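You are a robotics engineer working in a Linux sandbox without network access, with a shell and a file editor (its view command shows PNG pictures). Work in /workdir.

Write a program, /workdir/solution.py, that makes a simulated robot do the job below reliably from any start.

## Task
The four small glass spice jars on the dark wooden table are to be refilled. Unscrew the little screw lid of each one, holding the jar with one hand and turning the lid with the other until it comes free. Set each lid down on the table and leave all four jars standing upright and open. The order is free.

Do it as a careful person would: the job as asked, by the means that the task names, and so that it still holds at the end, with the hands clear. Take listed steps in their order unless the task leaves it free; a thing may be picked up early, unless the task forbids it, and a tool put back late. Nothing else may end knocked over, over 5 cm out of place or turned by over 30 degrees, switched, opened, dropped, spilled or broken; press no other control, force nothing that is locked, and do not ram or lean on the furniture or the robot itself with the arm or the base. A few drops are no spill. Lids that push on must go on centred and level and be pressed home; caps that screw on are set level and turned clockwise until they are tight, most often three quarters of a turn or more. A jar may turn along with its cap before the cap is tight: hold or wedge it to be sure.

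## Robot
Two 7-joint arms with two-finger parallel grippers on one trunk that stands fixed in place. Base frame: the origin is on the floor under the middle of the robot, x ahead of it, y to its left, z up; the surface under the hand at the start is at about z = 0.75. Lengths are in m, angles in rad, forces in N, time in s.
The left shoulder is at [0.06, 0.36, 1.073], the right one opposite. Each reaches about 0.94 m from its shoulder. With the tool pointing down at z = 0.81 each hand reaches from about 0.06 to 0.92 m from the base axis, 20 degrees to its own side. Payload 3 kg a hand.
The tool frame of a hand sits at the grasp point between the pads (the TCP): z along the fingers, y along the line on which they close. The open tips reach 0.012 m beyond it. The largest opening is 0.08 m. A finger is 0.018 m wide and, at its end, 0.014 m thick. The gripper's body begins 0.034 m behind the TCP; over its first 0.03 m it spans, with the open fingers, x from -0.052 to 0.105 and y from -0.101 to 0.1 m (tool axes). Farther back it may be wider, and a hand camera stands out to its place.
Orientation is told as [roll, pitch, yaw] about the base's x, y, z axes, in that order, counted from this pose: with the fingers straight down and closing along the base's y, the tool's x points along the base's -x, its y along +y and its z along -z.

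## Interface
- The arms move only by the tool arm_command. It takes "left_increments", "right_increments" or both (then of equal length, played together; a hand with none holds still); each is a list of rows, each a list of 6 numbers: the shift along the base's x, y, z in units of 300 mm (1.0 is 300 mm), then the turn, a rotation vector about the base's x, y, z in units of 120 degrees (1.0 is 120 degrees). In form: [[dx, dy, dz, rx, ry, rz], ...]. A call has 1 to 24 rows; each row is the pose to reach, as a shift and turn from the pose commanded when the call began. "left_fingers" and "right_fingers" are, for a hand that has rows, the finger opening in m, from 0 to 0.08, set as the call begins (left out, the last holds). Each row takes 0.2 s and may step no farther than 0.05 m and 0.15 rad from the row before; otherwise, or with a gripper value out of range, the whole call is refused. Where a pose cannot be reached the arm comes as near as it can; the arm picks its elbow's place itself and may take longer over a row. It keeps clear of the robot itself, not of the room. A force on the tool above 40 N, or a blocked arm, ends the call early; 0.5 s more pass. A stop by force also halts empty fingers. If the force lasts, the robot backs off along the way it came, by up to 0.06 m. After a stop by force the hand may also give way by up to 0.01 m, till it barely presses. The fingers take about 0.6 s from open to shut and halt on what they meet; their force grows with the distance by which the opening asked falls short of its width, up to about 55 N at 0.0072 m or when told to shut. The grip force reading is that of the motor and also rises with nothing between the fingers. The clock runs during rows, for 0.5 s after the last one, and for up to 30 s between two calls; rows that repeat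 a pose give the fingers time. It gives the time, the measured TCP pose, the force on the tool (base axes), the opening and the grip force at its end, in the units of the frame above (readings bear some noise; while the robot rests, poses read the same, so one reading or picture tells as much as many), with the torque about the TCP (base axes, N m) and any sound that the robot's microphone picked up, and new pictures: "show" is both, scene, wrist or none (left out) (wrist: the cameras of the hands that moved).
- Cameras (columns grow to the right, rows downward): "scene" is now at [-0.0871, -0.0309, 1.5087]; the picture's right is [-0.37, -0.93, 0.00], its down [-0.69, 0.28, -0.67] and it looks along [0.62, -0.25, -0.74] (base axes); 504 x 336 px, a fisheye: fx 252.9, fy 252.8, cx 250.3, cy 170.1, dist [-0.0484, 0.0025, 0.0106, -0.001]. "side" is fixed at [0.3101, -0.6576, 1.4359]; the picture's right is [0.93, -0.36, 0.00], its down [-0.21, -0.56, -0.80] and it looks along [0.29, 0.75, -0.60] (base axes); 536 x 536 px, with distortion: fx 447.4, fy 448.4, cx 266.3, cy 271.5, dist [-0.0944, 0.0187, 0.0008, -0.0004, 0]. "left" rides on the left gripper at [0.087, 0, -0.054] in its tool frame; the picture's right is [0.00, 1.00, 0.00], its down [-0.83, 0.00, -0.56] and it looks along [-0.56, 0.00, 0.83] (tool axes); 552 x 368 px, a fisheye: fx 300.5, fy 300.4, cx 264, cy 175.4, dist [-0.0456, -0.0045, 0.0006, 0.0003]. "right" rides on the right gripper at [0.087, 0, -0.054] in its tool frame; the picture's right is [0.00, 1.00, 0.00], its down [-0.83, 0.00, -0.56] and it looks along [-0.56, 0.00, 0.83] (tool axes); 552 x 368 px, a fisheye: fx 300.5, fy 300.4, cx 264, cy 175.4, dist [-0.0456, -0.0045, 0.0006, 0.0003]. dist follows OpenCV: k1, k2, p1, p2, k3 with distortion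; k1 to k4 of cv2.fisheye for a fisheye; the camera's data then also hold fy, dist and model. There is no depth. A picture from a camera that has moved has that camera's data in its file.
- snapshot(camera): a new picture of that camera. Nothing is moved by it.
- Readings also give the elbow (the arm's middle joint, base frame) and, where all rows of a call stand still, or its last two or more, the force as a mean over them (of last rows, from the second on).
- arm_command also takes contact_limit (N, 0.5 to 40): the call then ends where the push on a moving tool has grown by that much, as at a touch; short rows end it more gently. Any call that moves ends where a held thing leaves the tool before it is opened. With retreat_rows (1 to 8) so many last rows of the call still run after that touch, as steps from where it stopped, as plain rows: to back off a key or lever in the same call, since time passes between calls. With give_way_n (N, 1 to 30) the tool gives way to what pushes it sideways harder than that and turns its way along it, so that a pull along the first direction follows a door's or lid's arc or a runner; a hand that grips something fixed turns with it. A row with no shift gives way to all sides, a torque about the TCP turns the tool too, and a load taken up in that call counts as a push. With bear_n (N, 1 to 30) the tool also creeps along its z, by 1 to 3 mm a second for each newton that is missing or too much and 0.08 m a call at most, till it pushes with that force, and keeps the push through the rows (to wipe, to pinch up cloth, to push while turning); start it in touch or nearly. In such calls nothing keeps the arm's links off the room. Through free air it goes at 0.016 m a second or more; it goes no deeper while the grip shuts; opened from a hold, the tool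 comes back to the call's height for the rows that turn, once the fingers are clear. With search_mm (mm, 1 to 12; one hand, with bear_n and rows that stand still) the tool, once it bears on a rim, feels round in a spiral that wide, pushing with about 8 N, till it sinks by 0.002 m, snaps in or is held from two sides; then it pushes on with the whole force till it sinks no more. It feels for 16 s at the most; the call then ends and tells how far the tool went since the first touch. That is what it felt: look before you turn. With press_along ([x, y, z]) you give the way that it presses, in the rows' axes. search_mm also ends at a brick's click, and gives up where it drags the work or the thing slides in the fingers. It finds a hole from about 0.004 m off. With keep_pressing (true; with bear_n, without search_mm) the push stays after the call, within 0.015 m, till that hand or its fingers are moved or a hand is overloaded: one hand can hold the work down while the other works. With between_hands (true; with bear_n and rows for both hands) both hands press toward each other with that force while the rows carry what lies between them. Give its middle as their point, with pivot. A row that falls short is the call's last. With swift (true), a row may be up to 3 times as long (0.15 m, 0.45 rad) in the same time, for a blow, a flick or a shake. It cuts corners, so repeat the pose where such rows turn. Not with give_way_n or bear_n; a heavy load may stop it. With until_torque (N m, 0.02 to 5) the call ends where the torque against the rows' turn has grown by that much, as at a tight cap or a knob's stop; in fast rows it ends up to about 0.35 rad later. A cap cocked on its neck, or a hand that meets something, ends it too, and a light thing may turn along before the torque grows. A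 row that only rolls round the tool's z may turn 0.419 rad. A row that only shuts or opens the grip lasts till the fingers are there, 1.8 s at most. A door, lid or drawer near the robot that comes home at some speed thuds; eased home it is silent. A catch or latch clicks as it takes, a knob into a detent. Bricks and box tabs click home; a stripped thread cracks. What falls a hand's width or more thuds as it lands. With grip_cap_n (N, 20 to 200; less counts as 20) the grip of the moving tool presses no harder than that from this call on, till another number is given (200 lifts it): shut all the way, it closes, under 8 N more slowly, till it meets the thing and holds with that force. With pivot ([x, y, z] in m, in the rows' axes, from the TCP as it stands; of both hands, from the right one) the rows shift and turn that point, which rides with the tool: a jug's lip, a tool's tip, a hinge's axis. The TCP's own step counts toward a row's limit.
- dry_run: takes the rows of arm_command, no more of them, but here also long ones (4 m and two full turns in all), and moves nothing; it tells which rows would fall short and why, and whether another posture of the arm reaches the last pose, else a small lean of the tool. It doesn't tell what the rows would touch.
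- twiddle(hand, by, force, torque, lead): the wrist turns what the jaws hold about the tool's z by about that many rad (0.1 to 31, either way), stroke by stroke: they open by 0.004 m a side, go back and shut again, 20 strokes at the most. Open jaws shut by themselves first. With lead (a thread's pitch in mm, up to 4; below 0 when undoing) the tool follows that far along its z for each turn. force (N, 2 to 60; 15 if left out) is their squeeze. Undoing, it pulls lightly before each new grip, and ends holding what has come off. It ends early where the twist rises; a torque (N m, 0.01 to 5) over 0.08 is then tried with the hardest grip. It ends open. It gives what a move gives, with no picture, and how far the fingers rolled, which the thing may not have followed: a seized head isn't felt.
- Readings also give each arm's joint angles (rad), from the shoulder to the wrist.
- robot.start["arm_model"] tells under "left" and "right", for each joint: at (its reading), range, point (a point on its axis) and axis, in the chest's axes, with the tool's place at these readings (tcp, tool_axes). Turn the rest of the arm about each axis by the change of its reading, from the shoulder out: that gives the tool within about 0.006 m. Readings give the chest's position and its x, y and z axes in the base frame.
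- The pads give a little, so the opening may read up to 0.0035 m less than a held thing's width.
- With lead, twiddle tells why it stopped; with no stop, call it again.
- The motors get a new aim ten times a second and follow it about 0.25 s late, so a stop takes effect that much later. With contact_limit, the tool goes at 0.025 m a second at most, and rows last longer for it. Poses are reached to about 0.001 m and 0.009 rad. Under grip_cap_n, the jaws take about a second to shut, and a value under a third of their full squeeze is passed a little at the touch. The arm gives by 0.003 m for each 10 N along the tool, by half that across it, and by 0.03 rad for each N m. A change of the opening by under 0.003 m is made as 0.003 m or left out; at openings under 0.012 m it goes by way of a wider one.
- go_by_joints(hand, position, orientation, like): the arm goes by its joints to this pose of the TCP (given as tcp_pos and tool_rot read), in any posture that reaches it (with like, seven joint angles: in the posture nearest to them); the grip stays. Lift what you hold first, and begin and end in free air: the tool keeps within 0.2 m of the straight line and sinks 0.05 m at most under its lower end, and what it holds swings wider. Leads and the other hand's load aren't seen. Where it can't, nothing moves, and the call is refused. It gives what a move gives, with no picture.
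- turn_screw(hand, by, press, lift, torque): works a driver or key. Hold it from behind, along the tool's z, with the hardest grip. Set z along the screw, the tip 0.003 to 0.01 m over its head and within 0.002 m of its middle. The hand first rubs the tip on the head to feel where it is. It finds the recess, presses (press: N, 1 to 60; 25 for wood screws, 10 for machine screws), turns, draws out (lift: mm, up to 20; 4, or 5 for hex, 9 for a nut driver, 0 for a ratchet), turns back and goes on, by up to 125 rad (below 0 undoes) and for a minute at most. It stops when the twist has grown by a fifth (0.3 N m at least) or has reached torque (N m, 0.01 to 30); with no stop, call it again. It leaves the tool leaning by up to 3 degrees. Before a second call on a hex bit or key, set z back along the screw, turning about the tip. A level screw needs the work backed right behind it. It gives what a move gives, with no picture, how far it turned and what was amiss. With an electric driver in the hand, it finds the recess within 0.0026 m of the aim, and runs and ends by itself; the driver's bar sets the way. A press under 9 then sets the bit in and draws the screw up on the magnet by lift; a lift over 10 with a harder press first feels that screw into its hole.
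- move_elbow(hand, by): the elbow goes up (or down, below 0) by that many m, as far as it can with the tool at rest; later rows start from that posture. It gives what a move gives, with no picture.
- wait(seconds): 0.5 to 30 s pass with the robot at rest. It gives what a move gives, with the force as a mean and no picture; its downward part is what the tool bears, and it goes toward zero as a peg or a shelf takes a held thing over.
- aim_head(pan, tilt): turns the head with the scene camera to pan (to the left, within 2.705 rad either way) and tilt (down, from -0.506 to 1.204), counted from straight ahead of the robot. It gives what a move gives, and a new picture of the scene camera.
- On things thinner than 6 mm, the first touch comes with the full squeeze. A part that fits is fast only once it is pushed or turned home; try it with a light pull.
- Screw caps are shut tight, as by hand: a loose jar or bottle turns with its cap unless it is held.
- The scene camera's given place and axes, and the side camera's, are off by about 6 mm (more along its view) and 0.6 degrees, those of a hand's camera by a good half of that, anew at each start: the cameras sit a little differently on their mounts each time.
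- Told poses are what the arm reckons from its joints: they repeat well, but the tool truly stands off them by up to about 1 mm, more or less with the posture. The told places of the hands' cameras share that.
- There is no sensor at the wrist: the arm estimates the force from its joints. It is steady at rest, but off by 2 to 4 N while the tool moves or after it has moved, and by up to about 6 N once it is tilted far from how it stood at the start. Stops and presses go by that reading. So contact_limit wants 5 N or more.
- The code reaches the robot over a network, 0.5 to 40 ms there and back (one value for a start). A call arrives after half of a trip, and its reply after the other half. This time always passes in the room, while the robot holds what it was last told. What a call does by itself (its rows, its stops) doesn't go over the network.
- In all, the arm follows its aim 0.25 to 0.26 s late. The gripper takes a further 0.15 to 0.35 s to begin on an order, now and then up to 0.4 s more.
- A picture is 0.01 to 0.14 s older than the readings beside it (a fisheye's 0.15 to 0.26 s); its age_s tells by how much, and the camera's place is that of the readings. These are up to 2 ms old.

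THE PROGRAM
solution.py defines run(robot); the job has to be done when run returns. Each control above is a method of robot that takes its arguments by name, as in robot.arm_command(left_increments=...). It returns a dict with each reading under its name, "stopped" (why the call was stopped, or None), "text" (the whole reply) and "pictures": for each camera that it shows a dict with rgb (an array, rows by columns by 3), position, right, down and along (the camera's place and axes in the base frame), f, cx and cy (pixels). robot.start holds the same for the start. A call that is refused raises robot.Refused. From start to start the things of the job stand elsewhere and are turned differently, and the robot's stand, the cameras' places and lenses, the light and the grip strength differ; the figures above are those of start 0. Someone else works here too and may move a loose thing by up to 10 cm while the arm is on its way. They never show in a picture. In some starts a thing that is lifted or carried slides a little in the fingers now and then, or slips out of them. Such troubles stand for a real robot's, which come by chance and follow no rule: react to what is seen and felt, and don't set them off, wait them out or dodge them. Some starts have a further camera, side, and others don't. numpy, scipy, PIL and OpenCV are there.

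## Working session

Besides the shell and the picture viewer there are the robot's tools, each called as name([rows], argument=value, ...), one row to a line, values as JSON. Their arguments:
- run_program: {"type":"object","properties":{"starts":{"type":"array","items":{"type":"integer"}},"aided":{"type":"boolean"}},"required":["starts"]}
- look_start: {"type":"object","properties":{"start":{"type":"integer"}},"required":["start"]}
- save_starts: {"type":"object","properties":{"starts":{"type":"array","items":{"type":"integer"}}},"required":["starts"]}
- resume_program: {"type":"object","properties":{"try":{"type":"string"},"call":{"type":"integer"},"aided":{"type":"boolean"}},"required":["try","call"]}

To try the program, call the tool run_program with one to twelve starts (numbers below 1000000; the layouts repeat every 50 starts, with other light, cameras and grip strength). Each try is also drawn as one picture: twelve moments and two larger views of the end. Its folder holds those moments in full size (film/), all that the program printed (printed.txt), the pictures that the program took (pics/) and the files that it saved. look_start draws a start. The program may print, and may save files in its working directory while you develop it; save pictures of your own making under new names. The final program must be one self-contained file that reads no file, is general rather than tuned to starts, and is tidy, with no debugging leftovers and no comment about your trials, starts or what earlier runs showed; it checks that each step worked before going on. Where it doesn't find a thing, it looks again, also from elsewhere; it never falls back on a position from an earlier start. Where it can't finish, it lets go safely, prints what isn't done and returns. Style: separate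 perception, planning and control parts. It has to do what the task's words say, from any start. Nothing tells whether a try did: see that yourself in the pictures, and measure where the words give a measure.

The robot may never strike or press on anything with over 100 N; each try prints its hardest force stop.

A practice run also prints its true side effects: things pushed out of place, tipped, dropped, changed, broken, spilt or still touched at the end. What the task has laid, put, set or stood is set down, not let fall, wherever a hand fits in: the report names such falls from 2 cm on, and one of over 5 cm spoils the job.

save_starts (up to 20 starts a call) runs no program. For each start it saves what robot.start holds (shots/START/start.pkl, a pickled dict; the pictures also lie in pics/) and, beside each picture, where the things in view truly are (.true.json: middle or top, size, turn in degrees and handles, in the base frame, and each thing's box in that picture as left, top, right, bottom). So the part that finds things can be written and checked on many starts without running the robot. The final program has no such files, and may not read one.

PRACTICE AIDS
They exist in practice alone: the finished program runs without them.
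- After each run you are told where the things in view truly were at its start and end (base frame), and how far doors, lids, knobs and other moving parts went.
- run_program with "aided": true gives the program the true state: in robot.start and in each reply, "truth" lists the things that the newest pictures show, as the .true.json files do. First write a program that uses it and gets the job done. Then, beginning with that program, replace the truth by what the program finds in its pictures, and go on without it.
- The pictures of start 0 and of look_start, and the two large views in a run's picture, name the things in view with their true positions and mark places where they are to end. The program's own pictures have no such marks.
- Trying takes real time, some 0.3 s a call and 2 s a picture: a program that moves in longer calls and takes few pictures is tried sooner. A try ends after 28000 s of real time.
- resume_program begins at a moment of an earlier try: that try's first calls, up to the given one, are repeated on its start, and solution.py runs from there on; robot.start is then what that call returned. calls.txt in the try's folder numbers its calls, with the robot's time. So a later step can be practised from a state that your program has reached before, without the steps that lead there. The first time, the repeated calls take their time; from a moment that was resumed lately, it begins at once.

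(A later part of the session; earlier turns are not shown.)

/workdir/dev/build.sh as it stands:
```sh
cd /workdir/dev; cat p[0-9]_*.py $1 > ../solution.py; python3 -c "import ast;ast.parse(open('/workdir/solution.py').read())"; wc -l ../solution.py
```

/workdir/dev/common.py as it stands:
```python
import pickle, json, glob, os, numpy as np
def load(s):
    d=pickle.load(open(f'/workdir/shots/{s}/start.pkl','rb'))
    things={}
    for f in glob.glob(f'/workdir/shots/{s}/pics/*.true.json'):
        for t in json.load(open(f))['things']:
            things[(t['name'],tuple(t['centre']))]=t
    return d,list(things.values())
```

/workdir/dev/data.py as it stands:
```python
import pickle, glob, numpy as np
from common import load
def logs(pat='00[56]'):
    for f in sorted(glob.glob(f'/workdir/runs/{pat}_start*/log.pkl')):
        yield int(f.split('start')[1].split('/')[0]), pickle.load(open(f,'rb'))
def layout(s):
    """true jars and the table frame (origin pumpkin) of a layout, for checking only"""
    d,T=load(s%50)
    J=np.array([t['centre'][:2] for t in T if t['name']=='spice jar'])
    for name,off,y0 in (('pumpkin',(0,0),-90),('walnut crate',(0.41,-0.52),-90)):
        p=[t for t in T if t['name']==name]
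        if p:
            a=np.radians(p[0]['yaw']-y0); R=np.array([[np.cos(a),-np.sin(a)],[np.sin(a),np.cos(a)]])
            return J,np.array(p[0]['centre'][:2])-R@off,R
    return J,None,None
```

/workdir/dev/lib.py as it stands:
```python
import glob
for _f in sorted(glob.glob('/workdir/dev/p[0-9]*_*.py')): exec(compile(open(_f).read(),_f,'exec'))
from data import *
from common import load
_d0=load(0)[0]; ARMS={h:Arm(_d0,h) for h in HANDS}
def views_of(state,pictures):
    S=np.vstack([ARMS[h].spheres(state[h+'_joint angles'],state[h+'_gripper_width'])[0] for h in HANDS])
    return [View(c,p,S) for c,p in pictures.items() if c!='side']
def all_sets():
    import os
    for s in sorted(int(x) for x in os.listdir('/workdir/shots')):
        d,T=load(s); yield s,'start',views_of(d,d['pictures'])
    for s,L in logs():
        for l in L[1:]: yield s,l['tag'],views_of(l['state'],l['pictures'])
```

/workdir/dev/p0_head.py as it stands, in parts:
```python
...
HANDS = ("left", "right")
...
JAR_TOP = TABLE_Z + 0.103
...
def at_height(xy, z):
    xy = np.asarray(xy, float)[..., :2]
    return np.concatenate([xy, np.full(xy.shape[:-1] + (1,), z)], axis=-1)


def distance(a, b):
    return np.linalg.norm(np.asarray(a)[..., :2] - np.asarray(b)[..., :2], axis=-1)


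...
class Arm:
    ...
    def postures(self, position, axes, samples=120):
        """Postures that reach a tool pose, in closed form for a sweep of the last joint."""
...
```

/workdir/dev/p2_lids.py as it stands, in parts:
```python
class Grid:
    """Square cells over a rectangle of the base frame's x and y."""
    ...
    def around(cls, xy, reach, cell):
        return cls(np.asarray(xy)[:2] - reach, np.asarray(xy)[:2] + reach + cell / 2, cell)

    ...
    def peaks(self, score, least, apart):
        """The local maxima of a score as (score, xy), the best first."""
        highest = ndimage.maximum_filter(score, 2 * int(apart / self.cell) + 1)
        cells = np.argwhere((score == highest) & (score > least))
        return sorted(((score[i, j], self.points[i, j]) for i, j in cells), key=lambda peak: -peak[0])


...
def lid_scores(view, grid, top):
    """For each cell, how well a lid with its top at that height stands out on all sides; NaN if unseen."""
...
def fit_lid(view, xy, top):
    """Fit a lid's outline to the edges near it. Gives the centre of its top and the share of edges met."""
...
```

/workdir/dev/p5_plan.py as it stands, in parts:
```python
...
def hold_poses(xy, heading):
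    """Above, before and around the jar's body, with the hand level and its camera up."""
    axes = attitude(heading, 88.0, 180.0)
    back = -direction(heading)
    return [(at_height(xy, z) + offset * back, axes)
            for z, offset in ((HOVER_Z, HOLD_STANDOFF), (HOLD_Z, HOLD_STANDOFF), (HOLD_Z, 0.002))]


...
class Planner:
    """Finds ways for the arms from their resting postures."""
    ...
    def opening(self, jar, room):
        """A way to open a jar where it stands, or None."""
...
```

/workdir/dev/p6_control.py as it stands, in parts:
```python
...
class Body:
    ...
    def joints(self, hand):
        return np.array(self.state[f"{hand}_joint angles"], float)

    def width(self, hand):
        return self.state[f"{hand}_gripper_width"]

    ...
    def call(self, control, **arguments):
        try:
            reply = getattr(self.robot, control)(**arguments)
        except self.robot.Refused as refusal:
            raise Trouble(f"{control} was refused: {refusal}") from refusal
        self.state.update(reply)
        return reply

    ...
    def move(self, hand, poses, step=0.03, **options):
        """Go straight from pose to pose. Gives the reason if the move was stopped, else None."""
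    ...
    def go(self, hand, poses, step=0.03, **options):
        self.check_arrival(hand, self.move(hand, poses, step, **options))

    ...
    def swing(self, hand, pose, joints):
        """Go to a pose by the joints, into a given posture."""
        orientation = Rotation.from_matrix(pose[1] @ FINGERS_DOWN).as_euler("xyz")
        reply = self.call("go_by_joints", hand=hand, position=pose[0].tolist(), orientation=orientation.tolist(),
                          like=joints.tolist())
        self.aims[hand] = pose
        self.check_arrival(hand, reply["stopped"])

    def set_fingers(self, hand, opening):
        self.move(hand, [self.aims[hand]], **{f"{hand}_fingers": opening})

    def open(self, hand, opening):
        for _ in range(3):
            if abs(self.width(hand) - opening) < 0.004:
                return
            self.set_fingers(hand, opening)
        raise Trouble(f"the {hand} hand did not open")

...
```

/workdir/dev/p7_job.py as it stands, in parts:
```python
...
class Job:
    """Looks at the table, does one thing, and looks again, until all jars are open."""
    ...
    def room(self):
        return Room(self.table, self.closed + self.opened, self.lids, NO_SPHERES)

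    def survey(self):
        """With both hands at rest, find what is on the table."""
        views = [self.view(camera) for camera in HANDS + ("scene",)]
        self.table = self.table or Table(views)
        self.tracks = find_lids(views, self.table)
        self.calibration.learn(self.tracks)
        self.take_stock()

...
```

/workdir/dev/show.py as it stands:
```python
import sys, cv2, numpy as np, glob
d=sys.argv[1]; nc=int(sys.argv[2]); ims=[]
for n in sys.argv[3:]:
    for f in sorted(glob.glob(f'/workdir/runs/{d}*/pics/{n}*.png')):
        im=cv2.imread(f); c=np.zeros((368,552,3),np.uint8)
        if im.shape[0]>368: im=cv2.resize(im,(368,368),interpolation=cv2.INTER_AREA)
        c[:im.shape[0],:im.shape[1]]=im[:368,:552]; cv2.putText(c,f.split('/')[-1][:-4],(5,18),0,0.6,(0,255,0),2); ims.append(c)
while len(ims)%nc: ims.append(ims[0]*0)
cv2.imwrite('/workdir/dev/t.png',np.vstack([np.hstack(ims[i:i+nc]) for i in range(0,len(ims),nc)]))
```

```bash
cd /workdir/runs; grep -E "truth|OPEN_JAR|TRANSFER|Starting" 008_start0/printed.txt | sed "s/('l'.*//" | cut -c1-170 | head -40; echo; grep -n -A14 TRANSFER 008_start0/printed.txt | cut -c1-200 | head -16; echo; grep -E "truth" 008_start7/printed.txt | cut -c45-80 | tr '\n' ' '; ls 008_start7/pics | head -20 | tr '\n' ' '
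```

```text
    truth [('s', [0.486, 0.12, 0.8], 0), ('s', [0.492, -0.051, 0.8], 0), ('s', [0.609, 0.015, 0.8], 0), ('s', [0.82, -0.206, 0.8], 0), 
TRANSFER right top 0.853 [0.823, -0.207] -> [0.68, -0.16] z-axis [0.0, 0.0, -1.0]
    truth [('s', [0.486, 0.12, 0.8], 0), ('s', [0.492, -0.051, 0.8], 0), ('s', [0.609, 0.015, 0.8], 0), ('s', [0.679, -0.159, 0.8], 0), 
OPEN_JAR [0.679, -0.161] holder right 100.0
Starting over from a new look, because the right camera shows no lid at [ 0.678 -0.16 ].
    truth [('s', [0.486, 0.12, 0.8], 0), ('s', [0.492, -0.051, 0.8], 0), ('s', [0.609, 0.015, 0.8], 0), ('s', [0.679, -0.159, 0.8], 0), 
OPEN_JAR [0.68, -0.16] holder right 100.0
Starting over from a new look, because the right camera shows no lid at [ 0.678 -0.16 ].
    truth [('s', [0.486, 0.12, 0.8], 0), ('s', [0.492, -0.051, 0.8], 0), ('s', [0.609, 0.015, 0.8], 0), ('s', [0.679, -0.159, 0.8], 0), 
OPEN_JAR [0.679, -0.16] holder right 100.0
Starting over from a new look, because the left camera shows no lid at [ 0.679 -0.162].
    truth [('s', [0.486, 0.12, 0.8], 0), ('s', [0.492, -0.051, 0.8], 0), ('s', [0.609, 0.015, 0.8], 0), ('s', [0.679, -0.159, 0.8], 0), 
OPEN_JAR [0.679, -0.161] holder right 100.0
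Starting over from a new look, because the right camera shows no lid at [ 0.678 -0.161].
    truth [('s', [0.486, 0.12, 0.8], 0), ('s', [0.492, -0.051, 0.8], 0), ('s', [0.609, 0.015, 0.8], 0), ('s', [0.679, -0.159, 0.8], 0), 
OPEN_JAR [0.678, -0.16] holder right 100.0
Starting over from a new look, because the right camera shows no lid at [ 0.678 -0.16 ].
    truth [('s', [0.486, 0.12, 0.8], 0), ('s', [0.492, -0.051, 0.8], 0), ('s', [0.609, 0.015, 0.8], 0), ('s', [0.679, -0.159, 0.8], 0), 
OPEN_JAR [0.679, -0.16] holder right 100.0
Starting over from a new look, because the left camera shows no lid at [ 0.679 -0.16 ].
    truth [('s', [0.486, 0.12, 0.8], 0), ('s', [0.492, -0.051, 0.8], 0), ('s', [0.609, 0.015, 0.8], 0), ('s', [0.679, -0.159, 0.8], 0), 
OPEN_JAR [0.679, -0.16] holder right 100.0
Starting over from a new look, because the right camera shows no lid at [ 0.679 -0.16 ].
    truth [('s', [0.486, 0.12, 0.8], 0), ('s', [0.492, -0.051, 0.8], 0), ('s', [0.609, 0.015, 0.8], 0), ('s', [0.679, -0.159, 0.8], 0), 
OPEN_JAR [0.679, -0.16] holder right 100.0
Starting over from a new look, because the right camera shows no lid at [ 0.678 -0.16 ].
    truth [('s', [0.486, 0.12, 0.8], 0), ('s', [0.492, -0.051, 0.8], 0), ('s', [0.609, 0.015, 0.8], 0), ('s', [0.679, -0.159, 0.8], 0), 
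OPEN_JAR [0.679, -0.161] holder right 100.0
Starting over from a new look, because the left camera shows no lid at [ 0.679 -0.161].
    truth [('s', [0.486, 0.12, 0.8], 0), ('s', [0.492, -0.051, 0.8], 0), ('s', [0.609, 0.015, 0.8], 0), ('s', [0.677, -0.161, 0.8], 0), 
OPEN_JAR [0.677, -0.162] holder right 100.0
Starting over from a new look, because the left camera shows no lid at [ 0.677 -0.161].
    truth [('s', [0.486, 0.12, 0.8], 0), ('s', [0.492, -0.051, 0.8], 0), ('s', [0.609, 0.015, 0.8], 0), ('s', [0.677, -0.161, 0.8], 0), 
OPEN_JAR [0.678, -0.163] holder right 100.0
Starting over from a new look, because the right camera shows no lid at [ 0.677 -0.162].
    truth [('s', [0.486, 0.12, 0.8], 0), ('s', [0.492, -0.051, 0.8], 0), ('s', [0.609, 0.015, 0.8], 0), ('s', [0.677, -0.161, 0.8], 0), 
OPEN_JAR [0.677, -0.162] holder right 100.0
Starting over from a new look, because the right camera shows no lid at [ 0.677 -0.163].
    truth [('s', [0.486, 0.12, 0.8], 0), ('s', [0.492, -0.051, 0.8], 0), ('s', [0.609, 0.015, 0.8], 0), ('s', [0.677, -0.161, 0.8], 0), 
OPEN_JAR [0.677, -0.162] holder right 100.0

20:TRANSFER right top 0.853 [0.823, -0.207] -> [0.68, -0.16] z-axis [0.0, 0.0, -1.0]
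21-    t=30.2 transfer arm r p=[0.4001, -0.3303, 1.2296] F=[0.1, 1.1, 0.7] Tz=0.04 w=0.056 oF=[0.8, -1.0, -1.7] ow=0.08  
22-    t=33.5 transfer go_ r p=[0.8225, -0.2069, 0.9999] F=[0.8, -0.3, -0.6] Tz=0.27 w=0.056 oF=[0.7, -0.6, -0.2] ow=0.08  
23-    t=35.2 transfer arm r p=[0.823, -0.207, 0.8929] F=[0.3, -1.4, 0.0] Tz=0.17 w=0.056 oF=[0.9, -0.6, -0.4] ow=0.08  
24-LOOK_CLOSER right [0.8214, -0.2071] d=[-1.5, -0.0]
25-    t=37.5 transfer arm r p=[0.8212, -0.2069, 0.8501] F=[2.5, 0.4, 0.2] Tz=0.02 w=0.056 oF=[0.8, -0.6, -0.5] ow=0.08  
26-    t=39.2 transfer arm r p=[0.8212, -0.2069, 0.8501] F=[1.8, 1.0, 0.6] Tz=0.08 w=0.0382 oF=[0.8, -0.6, -0.3] ow=0.08  
27-    t=40.5 transfer arm r p=[0.8215, -0.2068, 0.8621] F=[1.4, -0.1, -1.6] Tz=0.19 w=0.0382 oF=[0.9, -0.6, -0.5] ow=0.08  
28-    t=44.2 transfer arm r p=[0.6802, -0.1601, 0.8619] F=[1.4, 0.2, -1.4] Tz=0.08 w=0.0382 oF=[0.4, -0.1, 0.5] ow=0.08  
29-    t=46.6 transfer arm r p=[0.6806, -0.1594, 0.8502] F=[0.5, -0.5, 0.8] Tz=0.23 w=0.0382 oF=[0.6, 0.0, 0.0] ow=0.08 stopped in row 9 (right hand): the force on the tool changed by as much as was a
30-    t=47.7 transfer arm r p=[0.6806, -0.1594, 0.8502] F=[0.7, -0.8, 0.9] Tz=0.22 w=0.0562 oF=[0.4, 0.0, -0.2] ow=0.08  
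31-    t=49.8 transfer arm r p=[0.6798, -0.1602, 0.9996] F=[-0.2, 0.3, -1.3] Tz=-0.11 w=0.0562 oF=[-0.5, -0.5, 0.1] ow=0.08  
32-    t=52.2 rest go_ r p=[0.4002, -0.3302, 1.2303] F=[1.3, -0.1, 0.7] Tz=0.06 w=0.0562 oF=[0.0, -0.8, -0.8] ow=0.08  
33-    truth [('s', [0.486, 0.12, 0.8], 0), ('s', [0.492, -0.051, 0.8], 0), ('s', [0.609, 0.015, 0.8], 0), ('s', [0.679, -0.159, 0.8], 0), ('l', [0.486, 0.12, 0.844], 0)]
34-SURVEY t=52 closed [[0.61, 0.014], [0.493, -0.051], [0.679, -0.161], [0.487, 0.12]] lids [] open [] q [(3, 1.82), (3, 1.59), (3, 1.52), (3, 1.14)]

's', [0.36, -0.099, 0.8], 0), ('s',  's', [0.36, -0.099, 0.8], 0), ('s',  's', [0.345, -0.095, 0.8], 0), ('s', 's', [0.345, -0.095, 0.8], 0), ('s', 's', [0.344, -0.095, 0.8], 0), ('s', 's', [0.344, -0.095, 0.8], 0), ('s', 's', [0.343, -0.095, 0.8], 0), ('s', 's', [0.343, -0.094, 0.8], 0), ('s', 's', [0.342, -0.094, 0.8], 0), ('s', 's', [0.342, -0.094, 0.8], 0), ('s', 's', [0.341, -0.094, 0.8], 0), ('s', 's', [0.341, -0.094, 0.8], 0), ('s', 's', [0.341, -0.094, 0.8], 0), ('s', 's', [0.34, -0.095, 0.8], 0), ('s',  's', [0.34, -0.095, 0.8], 0), ('s',  's', [0.339, -0.095, 0.8], 0), ('s', 's', [0.339, -0.096, 0.8], 0), ('s', 's', [0.338, -0.096, 0.8], 0), ('s', 's', [0.338, -0.097, 0.8], 0), ('s', 's', [0.337, -0.097, 0.8], 0), ('s', 's', [0.337, -0.097, 0.8], 0), ('s', 's', [0.337, -0.098, 0.8], 0), ('s', 's', [0.34, -0.083, 0.8], 0), ('s',  's', [0.34, -0.083, 0.8], 0), ('s',  's', [0.339, -0.083, 0.8], 0), ('s', 000_left.json 000_left.png 000_right.json 000_right.png 000_scene.json 000_scene.png 000_side.json 000_side.png 003_scene.json 003_scene.png 004_left.json 004_left.png 005_right.json 005_right.png 006_scene.json 006_scene.png 008_left.json 008_left.png 011_left.json 011_left.png 
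```

```bash
cd /workdir/runs; sed -n 1,60p 008_start7/printed.txt | cut -c1-220; echo; tail -n 22 008_start0/printed.txt | grep -n "LOOK" ; sed -n 1,45p 008_start7/calls.txt | cut -c1-100 | tail -25; ls 008_start7/pics | grep png | head -24 | tr '\n' ' '
```

```text
    t=2.1 - arm l p=[0.3999, 0.3294, 1.23] F=[2.1, 0.9, 0.0] Tz=-0.1 w=0.0801 oF=[0.6, -0.4, -1.4] ow=0.0801  
    t=4.0 - arm r p=[0.3999, -0.3302, 1.2305] F=[0.3, 0.1, -2.0] Tz=-0.01 w=0.0801 oF=[1.8, 0.2, 0.6] ow=0.0801  
    t=5.3 - aim r p=[0.3999, -0.33, 1.2302] F=[0.4, -0.2, -1.7] Tz=0.0 w=0.0801 oF=[1.8, 0.6, 1.0] ow=0.0801  
    truth [('s', [0.494, -0.224, 0.8], 0), ('s', [0.36, -0.099, 0.8], 0), ('s', [0.523, 0.164, 0.8], 0), ('s', [0.673, -0.088, 0.8], 0), ('l', [0.494, -0.224, 0.844], 0), ('l', [0.523, 0.164, 0.844], 0), ('l', [0.36, -0.
SURVEY t=5 closed [[0.677, -0.09], [0.362, -0.1], [0.525, 0.163], [0.496, -0.227]] lids [] open [] q [(3, 1.79), (3, 1.74), (3, 1.73), (3, 1.35)]
    t=9.0 calibrate arm l p=[0.525, 0.1628, 0.9724] F=[0.7, 0.0, 0.6] Tz=0.04 w=0.0801 oF=[0.2, 1.2, -1.5] ow=0.0801  
LOOK_CLOSER left [0.5227, 0.1651] d=[-2.6, 2.0]
    t=11.7 calibrate arm l p=[0.5253, 0.1627, 0.9727] F=[0.6, -0.3, -0.5] Tz=-0.05 w=0.0801 oF=[0.3, 1.5, -1.3] ow=0.0801  
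LOOK_CLOSER left [0.523, 0.1634] d=[-2.3, 0.2]
    t=14.4 calibrate arm l p=[0.5254, 0.1626, 0.9727] F=[1.5, -0.6, 1.6] Tz=-0.02 w=0.0801 oF=[0.3, 1.4, -1.3] ow=0.0801  
LOOK_CLOSER left [0.5227, 0.1628] d=[-2.5, -0.3]
    t=17.3 rest go_ l p=[0.3998, 0.3303, 1.23] F=[-0.2, 1.0, -1.1] Tz=-0.1 w=0.0801 oF=[0.8, 1.0, -1.0] ow=0.0801  
    t=19.4 calibrate arm r p=[0.4935, -0.2256, 0.9728] F=[-0.7, 0.9, -0.1] Tz=0.03 w=0.0801 oF=[1.0, -0.2, 0.9] ow=0.0801  
LOOK_CLOSER right [0.4962, -0.2253] d=[2.3, 0.8]
    t=22.0 calibrate arm r p=[0.4936, -0.2258, 0.9732] F=[-0.1, -1.2, -1.7] Tz=-0.03 w=0.0801 oF=[1.5, -0.3, 0.6] ow=0.0801  
LOOK_CLOSER right [0.4954, -0.2244] d=[1.5, 1.8]
    t=24.6 calibrate arm r p=[0.4936, -0.2257, 0.9732] F=[0.0, -0.9, -0.5] Tz=0.02 w=0.0801 oF=[1.5, -0.4, 0.7] ow=0.0801  
LOOK_CLOSER right [0.4946, -0.2234] d=[0.7, 2.8]
    t=27.5 rest go_ r p=[0.4002, -0.3302, 1.2302] F=[0.6, 0.3, -1.3] Tz=-0.04 w=0.0801 oF=[2.0, 0.3, -0.9] ow=0.0801  
OPEN_JAR [0.36, -0.099] holder left -80.0
    t=29.2 open_jar arm l p=[0.4, 0.33, 1.2299] F=[1.9, 0.2, -0.8] Tz=-0.07 w=0.07 oF=[0.3, 0.3, -1.3] ow=0.0801  
    t=33.1 open_jar go_ l p=[0.3549, -0.0648, 1.0001] F=[7.3, 0.9, 1.9] Tz=-0.3 w=0.07 oF=[-0.9, -0.2, -1.6] ow=0.0801  
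    t=34.3 hold_jar arm l p=[0.3542, -0.0648, 0.9276] F=[5.8, 0.4, 2.7] Tz=-0.12 w=0.07 oF=[-1.4, 0.2, -1.9] ow=0.0801  
LOOK_CLOSER left [0.3598, -0.1] d=[-0.6, -0.7]
    t=39.5 hold_jar arm l p=[0.3535, -0.0657, 0.813] F=[5.9, 0.2, 3.6] Tz=0.0 w=0.07 oF=[-2.2, 0.9, -1.1] ow=0.0801  
LOOK_CLOSER left [0.36, -0.0996] d=[0.2, 0.4]
    t=41.4 hold_jar arm l p=[0.3596, -0.0979, 0.8128] F=[5.3, 0.7, 2.3] Tz=-0.07 w=0.07 oF=[-2.1, 0.7, -1.3] ow=0.0801  
    t=43.2 hold_jar arm l p=[0.3592, -0.0979, 0.8128] F=[5.0, 0.7, 2.6] Tz=-0.05 w=0.0423 oF=[-2.0, 0.7, -1.2] ow=0.0801  
    t=44.3 open_jar arm r p=[0.4003, -0.3298, 1.23] F=[-2.1, 0.7, -1.1] Tz=0.01 w=0.056 oF=[4.9, 0.8, 2.5] ow=0.0423  
    t=46.2 open_jar go_ r p=[0.3674, -0.1384, 0.9999] F=[0.6, -0.1, 0.8] Tz=0.05 w=0.056 oF=[5.0, 0.0, 3.3] ow=0.0423  
    t=47.9 unscrew arm r p=[0.3628, -0.1151, 0.9001] F=[-0.5, -1.5, 0.0] Tz=0.11 w=0.056 oF=[4.4, 0.3, 3.3] ow=0.0423  
    t=49.4 open_jar arm r p=[0.3628, -0.1145, 1.0004] F=[-1.5, 0.7, -1.2] Tz=-0.04 w=0.056 oF=[5.4, 0.8, 3.8] ow=0.0423  
    t=51.4 rest go_ r p=[0.3998, -0.3301, 1.2305] F=[-0.6, 1.9, -2.1] Tz=-0.01 w=0.056 oF=[4.7, 0.5, 3.7] ow=0.0423  
    t=52.5 open_jar arm l p=[0.3591, -0.0978, 0.8127] F=[5.0, -0.5, 2.9] Tz=-0.08 w=0.0703 oF=[-0.8, 1.7, -1.9] ow=0.056  
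    t=55.0 open_jar arm l p=[0.3593, -0.0974, 1.0] F=[6.9, -0.1, 2.3] Tz=-0.24 w=0.0703 oF=[-0.2, 0.5, -1.8] ow=0.056  
    t=59.0 rest go_ l p=[0.3996, 0.3304, 1.2302] F=[0.1, -0.3, 0.8] Tz=-0.18 w=0.0703 oF=[-0.5, -0.8, -1.5] ow=0.056  
Starting over from a new look, because the right camera shows no lid at [ 0.36 -0.1 ].
    truth [('s', [0.494, -0.224, 0.8], 0), ('s', [0.36, -0.099, 0.8], 0), ('s', [0.523, 0.164, 0.8], 0), ('s', [0.673, -0.088, 0.8], 0), ('l', [0.494, -0.224, 0.844], 0), ('l', [0.523, 0.164, 0.844], 0), ('l', [0.36, -0.
SURVEY t=59 closed [[0.359, -0.1], [0.674, -0.089], [0.522, 0.163], [0.494, -0.225]] lids [] open [] q [(3, 1.82), (3, 1.79), (3, 1.66), (3, 1.35)]
OPEN_JAR [0.359, -0.1] holder left -80.0
    t=64.9 open_jar go_ l p=[0.3534, -0.0652, 1.0003] F=[5.4, -0.2, 2.0] Tz=-0.18 w=0.0703 oF=[-1.5, -0.2, -2.1] ow=0.056  
    t=66.0 hold_jar arm l p=[0.3526, -0.0651, 0.9282] F=[4.8, -0.6, 3.5] Tz=-0.04 w=0.0703 oF=[-1.4, 0.1, -2.0] ow=0.056  
LOOK_CLOSER left [0.3585, -0.1001] d=[-0.8, -0.5]
    t=71.3 hold_jar arm l p=[0.3519, -0.0658, 0.8134] F=[5.7, 0.3, 3.3] Tz=-0.17 w=0.0703 oF=[-1.8, -0.1, -1.8] ow=0.056  
LOOK_CLOSER left [0.3597, -0.1001] d=[1.2, 0.0]
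    t=73.3 hold_jar arm l p=[0.3592, -0.0983, 0.8133] F=[5.9, -0.1, 1.6] Tz=-0.35 w=0.0703 oF=[-1.1, 0.2, -2.1] ow=0.056  
    t=75.0 hold_jar arm l p=[0.3591, -0.0986, 0.8135] F=[5.7, 0.1, 5.2] Tz=-0.3 w=0.0423 oF=[-1.2, 0.3, -2.2] ow=0.056  
    t=76.8 open_jar go_ r p=[0.3664, -0.1392, 0.9996] F=[-1.5, 1.1, 0.5] Tz=-0.03 w=0.056 oF=[6.7, 0.0, 5.2] ow=0.0423  
    t=78.6 unscrew arm r p=[0.3624, -0.115, 0.8998] F=[-1.3, 0.5, 1.1] Tz=-0.04 w=0.056 oF=[6.2, -0.3, 5.3] ow=0.0423  
    t=80.1 open_jar arm r p=[0.3619, -0.1152, 1.0001] F=[-0.7, 1.6, -1.0] Tz=-0.14 w=0.056 oF=[6.5, -1.2, 4.5] ow=0.0423  
    t=82.2 rest go_ r p=[0.3994, -0.3298, 1.23] F=[-1.4, 0.2, -1.7] Tz=-0.01 w=0.056 oF=[5.6, 0.3, 5.9] ow=0.0423  
    t=83.9 open_jar arm l p=[0.359, -0.0988, 0.8136] F=[5.4, 0.0, 1.5] Tz=-0.3 w=0.0703 oF=[-1.4, 0.4, -2.0] ow=0.056  
    t=86.4 open_jar arm l p=[0.359, -0.0984, 0.9997] F=[5.6, -1.4, 1.5] Tz=-0.28 w=0.0703 oF=[-1.4, -0.2, -1.4] ow=0.056  
    t=90.4 rest go_ l p=[0.3998, 0.3299, 1.2298] F=[2.8, -1.3, -1.1] Tz=-0.03 w=0.0703 oF=[-1.2, 0.3, -1.4] ow=0.056  
Starting over from a new look, because the right camera shows no lid at [ 0.36 -0.1 ].
    truth [('s', [0.494, -0.224, 0.8], 0), ('s', [0.345, -0.095, 0.8], 0), ('s', [0.523, 0.164, 0.8], 0), ('s', [0.673, -0.088, 0.8], 0), ('l', [0.494, -0.224, 0.844], 0), ('l', [0.523, 0.164, 0.844], 0)]
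SURVEY t=90 closed [[0.673, -0.089], [0.522, 0.163], [0.344, -0.096], [0.494, -0.226]] lids [] open [] q [(3, 1.83), (3, 1.72), (3, 1.59), (3, 1.29)]
OPEN_JAR [0.344, -0.096] holder left -80.0
    t=96.7 open_jar go_ l p=[0.3384, -0.0611, 1.0003] F=[6.4, -1.2, 2.6] Tz=-0.17 w=0.0703 oF=[0.3, -0.3, -1.6] ow=0.056  
    t=97.8 hold_jar arm l p=[0.3383, -0.0617, 0.9275] F=[5.4, -1.2, 3.2] Tz=-0.09 w=0.0703 oF=[-0.6, 0.6, -1.6] ow=0.056  

8:LOOK_CLOSER right [0.6765, -0.1627] d=[-0.3, 0.9]
10:LOOK_CLOSER right [0.6768, -0.1624] d=[0.3, 0.3]
21 29.2 s arm_command
22 33.1 s go_by_joints
23 34.3 s arm_command
24 34.3 s snapshot
25 39.5 s arm_command
26 39.5 s snapshot
27 41.4 s arm_command
28 43.2 s arm_command
29 44.3 s arm_command
30 46.2 s go_by_joints
31 47.9 s arm_command
32 47.9 s snapshot
33 49.4 s arm_command
34 51.4 s go_by_joints
35 52.5 s arm_command
36 55.0 s arm_command
37 59.0 s go_by_joints
38 59.0 s snapshot
39 59.0 s snapshot
40 59.0 s snapshot
41 64.9 s go_by_joints
42 66.0 s arm_command
43 66.0 s snapshot
44 71.3 s arm_command
45 71.3 s snapshot
000_left.png 000_right.png 000_scene.png 000_side.png 003_scene.png 004_left.png 005_right.png 006_scene.png 008_left.png 011_left.png 013_left.png 017_right.png 019_right.png 022_right.png 028_left.png 031_left.png 038_right.png 046_left.png 047_right.png 048_scene.png 052_left.png 055_left.png 061_right.png 069_left.png 
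```

```bash
cd /workdir/dev; python3 show.py 008_start7 3 028 031 038 052 055 061; cp t.png t1.png; ls ../runs/008_start0/pics | grep png | sed -n 15,32p | tr '\n' ' '
```

```text
029_right.png 041_left.png 042_right.png 043_scene.png 048_right.png 051_right.png 055_left.png 056_right.png 057_scene.png 061_right.png 064_right.png 068_left.png 069_right.png 070_scene.png 074_right.png 077_right.png 084_left.png 092_left.png 
```

View /workdir/dev/t1.png

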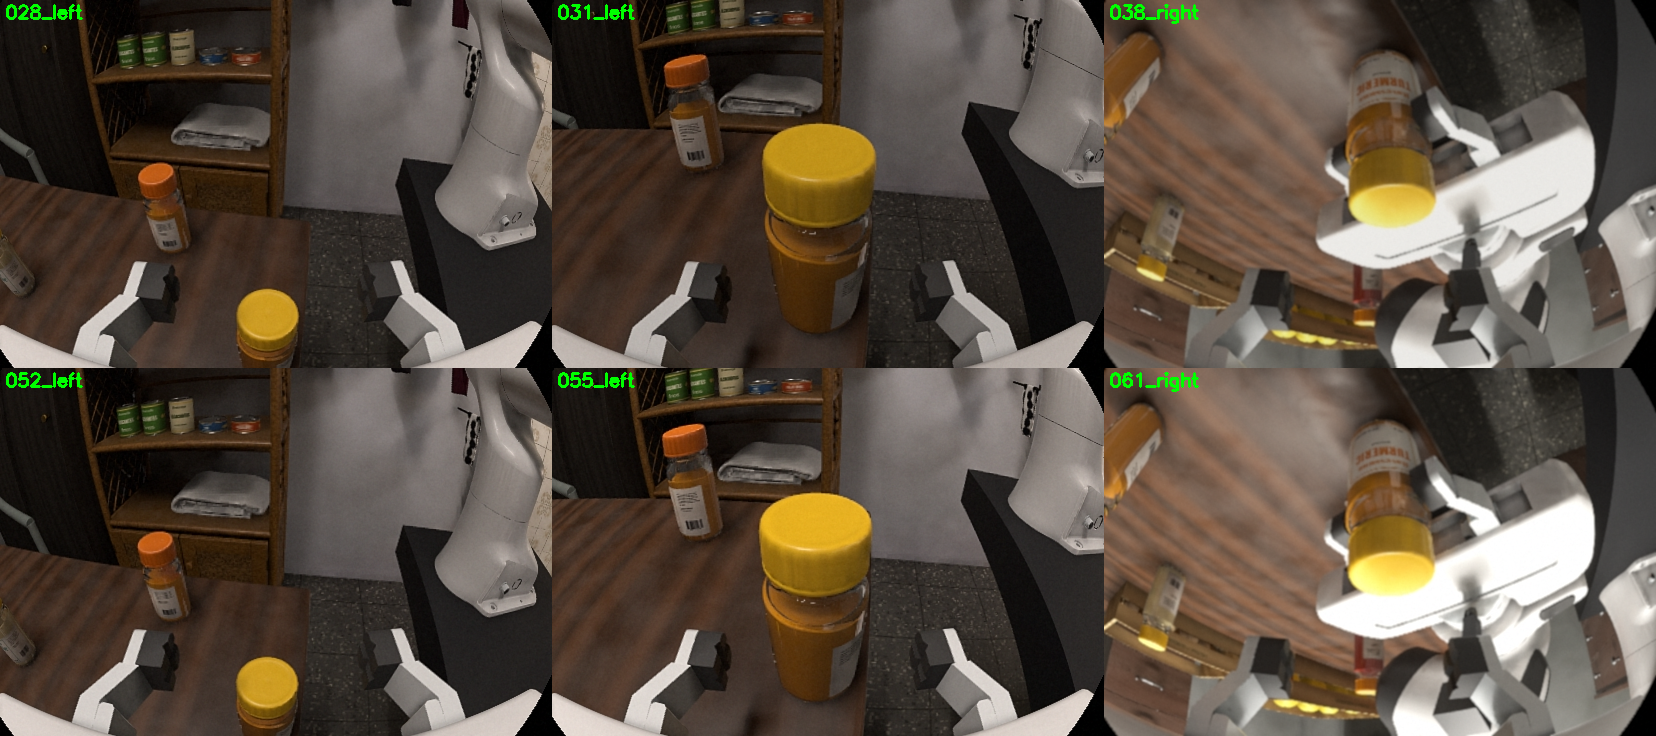

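```bash
cd /workdir/dev; python3 show.py 008_start0 3 048 051 077; grep -n -B26 "\[0.34, -0.083, 0.8\]" ../runs/008_start7/printed.txt | head -28 | cut -c1-150 | grep -v rest; cat > t_look.py <<'E'
from lib import *
for s,L in logs('008'):
    for l in L[:30]:
        if l['tag']!='hold_jar': continue
        v=views_of(l['state'],l['pictures'])[0]; p=np.array(l['state'][v.camera+'_tcp_pos'])
        xy=min((np.array(t['centre'][:2]) for t in l['truth'] if t['name'] in('lid','spice jar')),key=lambda c:distance(c,p))
        g=Grid.around(xy,0.06,0.0015); sc=np.nan_to_num(lid_scores(v,g,JAR_TOP),nan=-1)
        out=[]
        for c,q in g.peaks(np.where(distance(g.points,xy)<0.03,sc,-1),0.0,0.009)[:2]:
            ce,sup=fit_lid(v,q,JAR_TOP); t=(ce-v.position)/np.linalg.norm(ce-v.position); out.append((round(float(c),2),round(sup,2),(1000*(ce-at_height(xy,JAR_TOP))).round(1),t[2].round(3)))
        print(s,p[2],out)
E
python3 t_look.py
```

```text
390-    t=779.2 open_jar go_ r p=[0.3656, -0.1232, 1.0001] F=[0.0, -0.8, -1.1] Tz=0.0 w=0.056 oF=[3.8, -1.3, 4.2] ow=0.0423  
391-    t=781.0 unscrew arm r p=[0.3476, -0.1078, 0.8997] F=[-0.9, 2.6, -0.1] Tz=0.02 w=0.056 oF=[3.7, -1.8, 4.1] ow=0.0423  
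392-    t=782.5 open_jar arm r p=[0.347, -0.1085, 0.9995] F=[-1.3, 2.3, -1.4] Tz=-0.04 w=0.056 oF=[4.3, -1.3, 3.8] ow=0.0423  
394-    t=785.9 open_jar arm l p=[0.3342, -0.0971, 0.8132] F=[3.5, -0.5, 2.3] Tz=0.14 w=0.0703 oF=[-0.5, 2.7, -2.1] ow=0.056  
395-    t=788.4 open_jar arm l p=[0.3349, -0.0968, 1.0] F=[4.4, -1.2, 1.8] Tz=0.25 w=0.0703 oF=[-0.2, 2.3, -1.5] ow=0.056  
397-Starting over from a new look, because the right camera shows no lid at [ 0.336 -0.098].
398-    truth [('s', [0.494, -0.224, 0.8], 0), ('s', [0.337, -0.098, 0.8], 0), ('s', [0.523, 0.164, 0.8], 0), ('s', [0.673, -0.088, 0.8], 0), ('l', [0
399-SURVEY t=793 closed [[0.673, -0.089], [0.522, 0.163], [0.335, -0.098], [0.493, -0.225]] lids [] open [] q [(3, 1.84), (3, 1.76), (3, 1.64), (3, 1.
400-OPEN_JAR [0.335, -0.098] holder left -40.0
401-    t=803.9 open_jar go_ l p=[0.3078, -0.0755, 1.0002] F=[4.4, -2.1, 3.5] Tz=0.28 w=0.0703 oF=[-1.3, 1.8, -0.6] ow=0.056  
402-    t=805.0 hold_jar arm l p=[0.3081, -0.075, 0.928] F=[3.9, -1.4, 3.0] Tz=0.4 w=0.0703 oF=[-1.4, 1.7, -0.3] ow=0.056  
403-LOOK_CLOSER left [0.3362, -0.0987] d=[1.0, -0.8]
404-    t=815.4 hold_jar arm l p=[0.3092, -0.0764, 0.8128] F=[5.0, -1.2, 2.9] Tz=0.12 w=0.0703 oF=[-1.0, 2.5, -0.7] ow=0.056  
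405-LOOK_CLOSER left [0.3357, -0.0988] d=[-0.4, -0.1]
406-    t=822.6 hold_jar arm l p=[0.3344, -0.0977, 0.8133] F=[3.7, 0.0, 2.5] Tz=0.19 w=0.0703 oF=[-1.1, 2.4, -0.9] ow=0.056  
407-    t=824.2 hold_jar arm l p=[0.3342, -0.0976, 0.8131] F=[3.7, -1.2, 2.4] Tz=0.32 w=0.0423 oF=[-0.9, 2.4, -0.7] ow=0.056  
408-    t=826.5 open_jar go_ r p=[0.3659, -0.1235, 0.9998] F=[-0.5, 1.5, 0.6] Tz=-0.01 w=0.056 oF=[3.3, -0.6, 3.6] ow=0.0423  
409-    t=828.3 unscrew arm r p=[0.3474, -0.1085, 0.9001] F=[-2.2, 0.9, 0.3] Tz=-0.04 w=0.056 oF=[3.8, -0.9, 3.2] ow=0.0423  
410-    t=829.8 open_jar arm r p=[0.3471, -0.109, 0.9998] F=[-0.3, 2.6, -2.1] Tz=-0.19 w=0.056 oF=[3.7, 0.1, 2.8] ow=0.0423  
412-    t=833.4 open_jar arm l p=[0.3342, -0.0975, 0.8131] F=[4.1, -0.6, 3.4] Tz=0.23 w=0.0703 oF=[0.8, 1.6, -1.7] ow=0.056  
413-    t=835.9 open_jar arm l p=[0.3339, -0.0977, 1.0008] F=[4.2, -1.5, 3.4] Tz=0.17 w=0.0703 oF=[1.0, 1.6, -1.0] ow=0.056  
415-Starting over from a new look, because the right camera shows no lid at [ 0.336 -0.099].
416:    truth [('s', [0.494, -0.224, 0.8], 0), ('s', [0.34, -0.083, 0.8], 0), ('s', [0.523, 0.164, 0.8], 0), ('s', [0.673, -0.088, 0.8], 0), ('l', [0.
417-SURVEY t=840 closed [[0.673, -0.089], [0.339, -0.083], [0.522, 0.163], [0.494, -0.225]] lids [] open [] q [(3, 1.79), (3, 1.7), (3, 1.65), (3, 1.2
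```

View /workdir/dev/t.png

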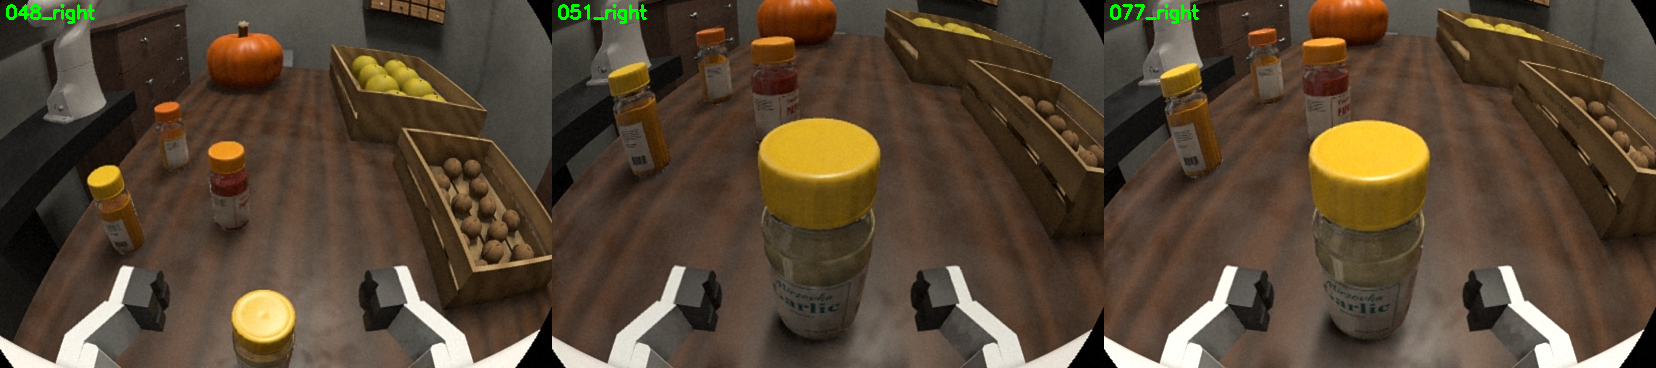

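```bash
cd /workdir/dev; sed -i "s/!='hold_jar'/!='look_closer' or abs(l['state'][list(l['pictures'])[0]+'_tool_rot'][1])<1/" t_look.py; python3 t_look.py | cut -c1-150 | head -20
cat > e4.py <<'E'

def run(robot):
    job=Job(robot); b=job.body
    for h in HANDS: b.go(h,[job.REST[h]],0.04)
    P=Planner(b.arms,{h:b.joints(h) for h in HANDS}); b.call('aim_head',pan=0.,tilt=0.85); job.planner=P; job.survey()
    jar=min(job.closed,key=lambda c:distance(c,[0.49,-0.22])); plan=P.opening(jar,job.room()); h=plan.holder.hand
    b.open(h,0.07); b.swing(h,plan.holder.poses[0],plan.holder.postures[0]); b.go(h,plan.holder.poses[1:2]); xy=jar
    def where():
        t=min((t for t in b.call('snapshot',camera=h)['truth'] if t['name']=='spice jar'),key=lambda t:distance(t['centre'],xy))
        return np.array(t['centre'][:2]),t['tilt']
    xy=where()[0]
    for k in range(75):
        mode='ABC'[k%3]
        b.go(h,hold_poses(xy,plan.heading)[2:],0.01)
        b.move(h,[b.aims[h]],**{h+'_fingers':0.0},grip_cap_n=25 if mode=='C' else 200); w=b.width(h); g=b.state[h+'_grasp_force']
        b.call('wait',seconds=3); t0=b.state['time']
        if mode=='B': b.set_fingers(h,w+0.006)
        b.set_fingers(h,0.07); dt=b.state['time']-t0
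        new,tilt=where(); print(k,mode,w,g,round(dt,1),(1000*(new-xy)).round(),tilt); xy=new
E
sh build.sh e4.py
```

```text
0 0.9281 [(0.78, 0.95, array([ 0.3, -2.7, -1.9]), np.float64(-0.89)), (0.05, 0.0, array([-11.2,  26.8,   0.5]), np.float64(-0.815))]
0 0.813 [(0.86, 1.0, array([ 0.9, -5. ,  1.7]), np.float64(-0.498)), (0.1, 0.14, array([ 3.3, 33. , -9.7]), np.float64(-0.439))]
0 0.928 [(0.78, 0.98, array([-0.1, -2.7, -1.5]), np.float64(-0.892)), (0.05, 0.02, array([-13.3,  25.3,   0.2]), np.float64(-0.821))]
0 0.8125 [(0.85, 1.0, array([ 0.3, -4.4,  1.2]), np.float64(-0.499)), (0.11, 0.21, array([  2.5,  31.8, -11. ]), np.float64(-0.451))]
0 0.9284 [(0.78, 0.95, array([ 0.6, -3.4, -2. ]), np.float64(-0.893)), (0.05, 0.0, array([-11.9,  25. ,   0.2]), np.float64(-0.821))]
0 0.8123 [(0.85, 1.0, array([ 0.4, -4.8, -0.3]), np.float64(-0.504)), (0.1, 0.4, array([-3.7, 14.9,  5. ]), np.float64(-0.385))]
0 0.9275 [(0.78, 0.95, array([ 0. , -3.3, -2.8]), np.float64(-0.891)), (0.03, 0.05, array([-12.1,  25.1,  -0.1]), np.float64(-0.818))]
7 0.9276 [(0.88, 0.93, array([-1.3, -1.5, -6.6]), np.float64(-0.887)), (0.05, 0.14, array([ -8. , -29.9,  -1.2]), np.float64(-0.816))]
7 0.813 [(0.69, 1.0, array([-1.6, -0.9, -4.7]), np.float64(-0.512)), (0.09, 0.29, array([ 16.3, -24. ,  -0.1]), np.float64(-0.382))]
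7 0.9282 [(0.88, 1.0, array([-2.6, -2.3, -7.1]), np.float64(-0.887)), (0.04, 0.05, array([ -1.9, -19.2,   0.4]), np.float64(-0.839))]
7 0.8134 [(0.78, 1.0, array([-1.8, -1.1, -4.5]), np.float64(-0.516)), (0.07, 0.31, array([ 11.2, -15.5,   3.2]), np.float64(-0.394))]
7 0.9275 [(0.86, 0.98, array([-1.5, -2.4, -8.2]), np.float64(-0.889)), (0.07, 0.07, array([ -0.1, -29.3,  -0. ]), np.float64(-0.817))]
7 0.8129 [(0.75, 1.0, array([-1.9, -0.9, -4.5]), np.float64(-0.514)), (0.05, 0.26, array([ 18.5, -16.9,   2.2]), np.float64(-0.387))]
7 0.928 [(0.85, 0.95, array([-2.4, -2.5, -7. ]), np.float64(-0.887)), (0.06, 0.07, array([  2.8, -30.5,  -2.4]), np.float64(-0.816))]
7 0.8128 [(0.67, 1.0, array([-2.8, -0.8, -5. ]), np.float64(-0.519)), (0.04, 0.29, array([ -2.5, -12.4,   5.5]), np.float64(-0.393))]
1212 ../solution.py
```

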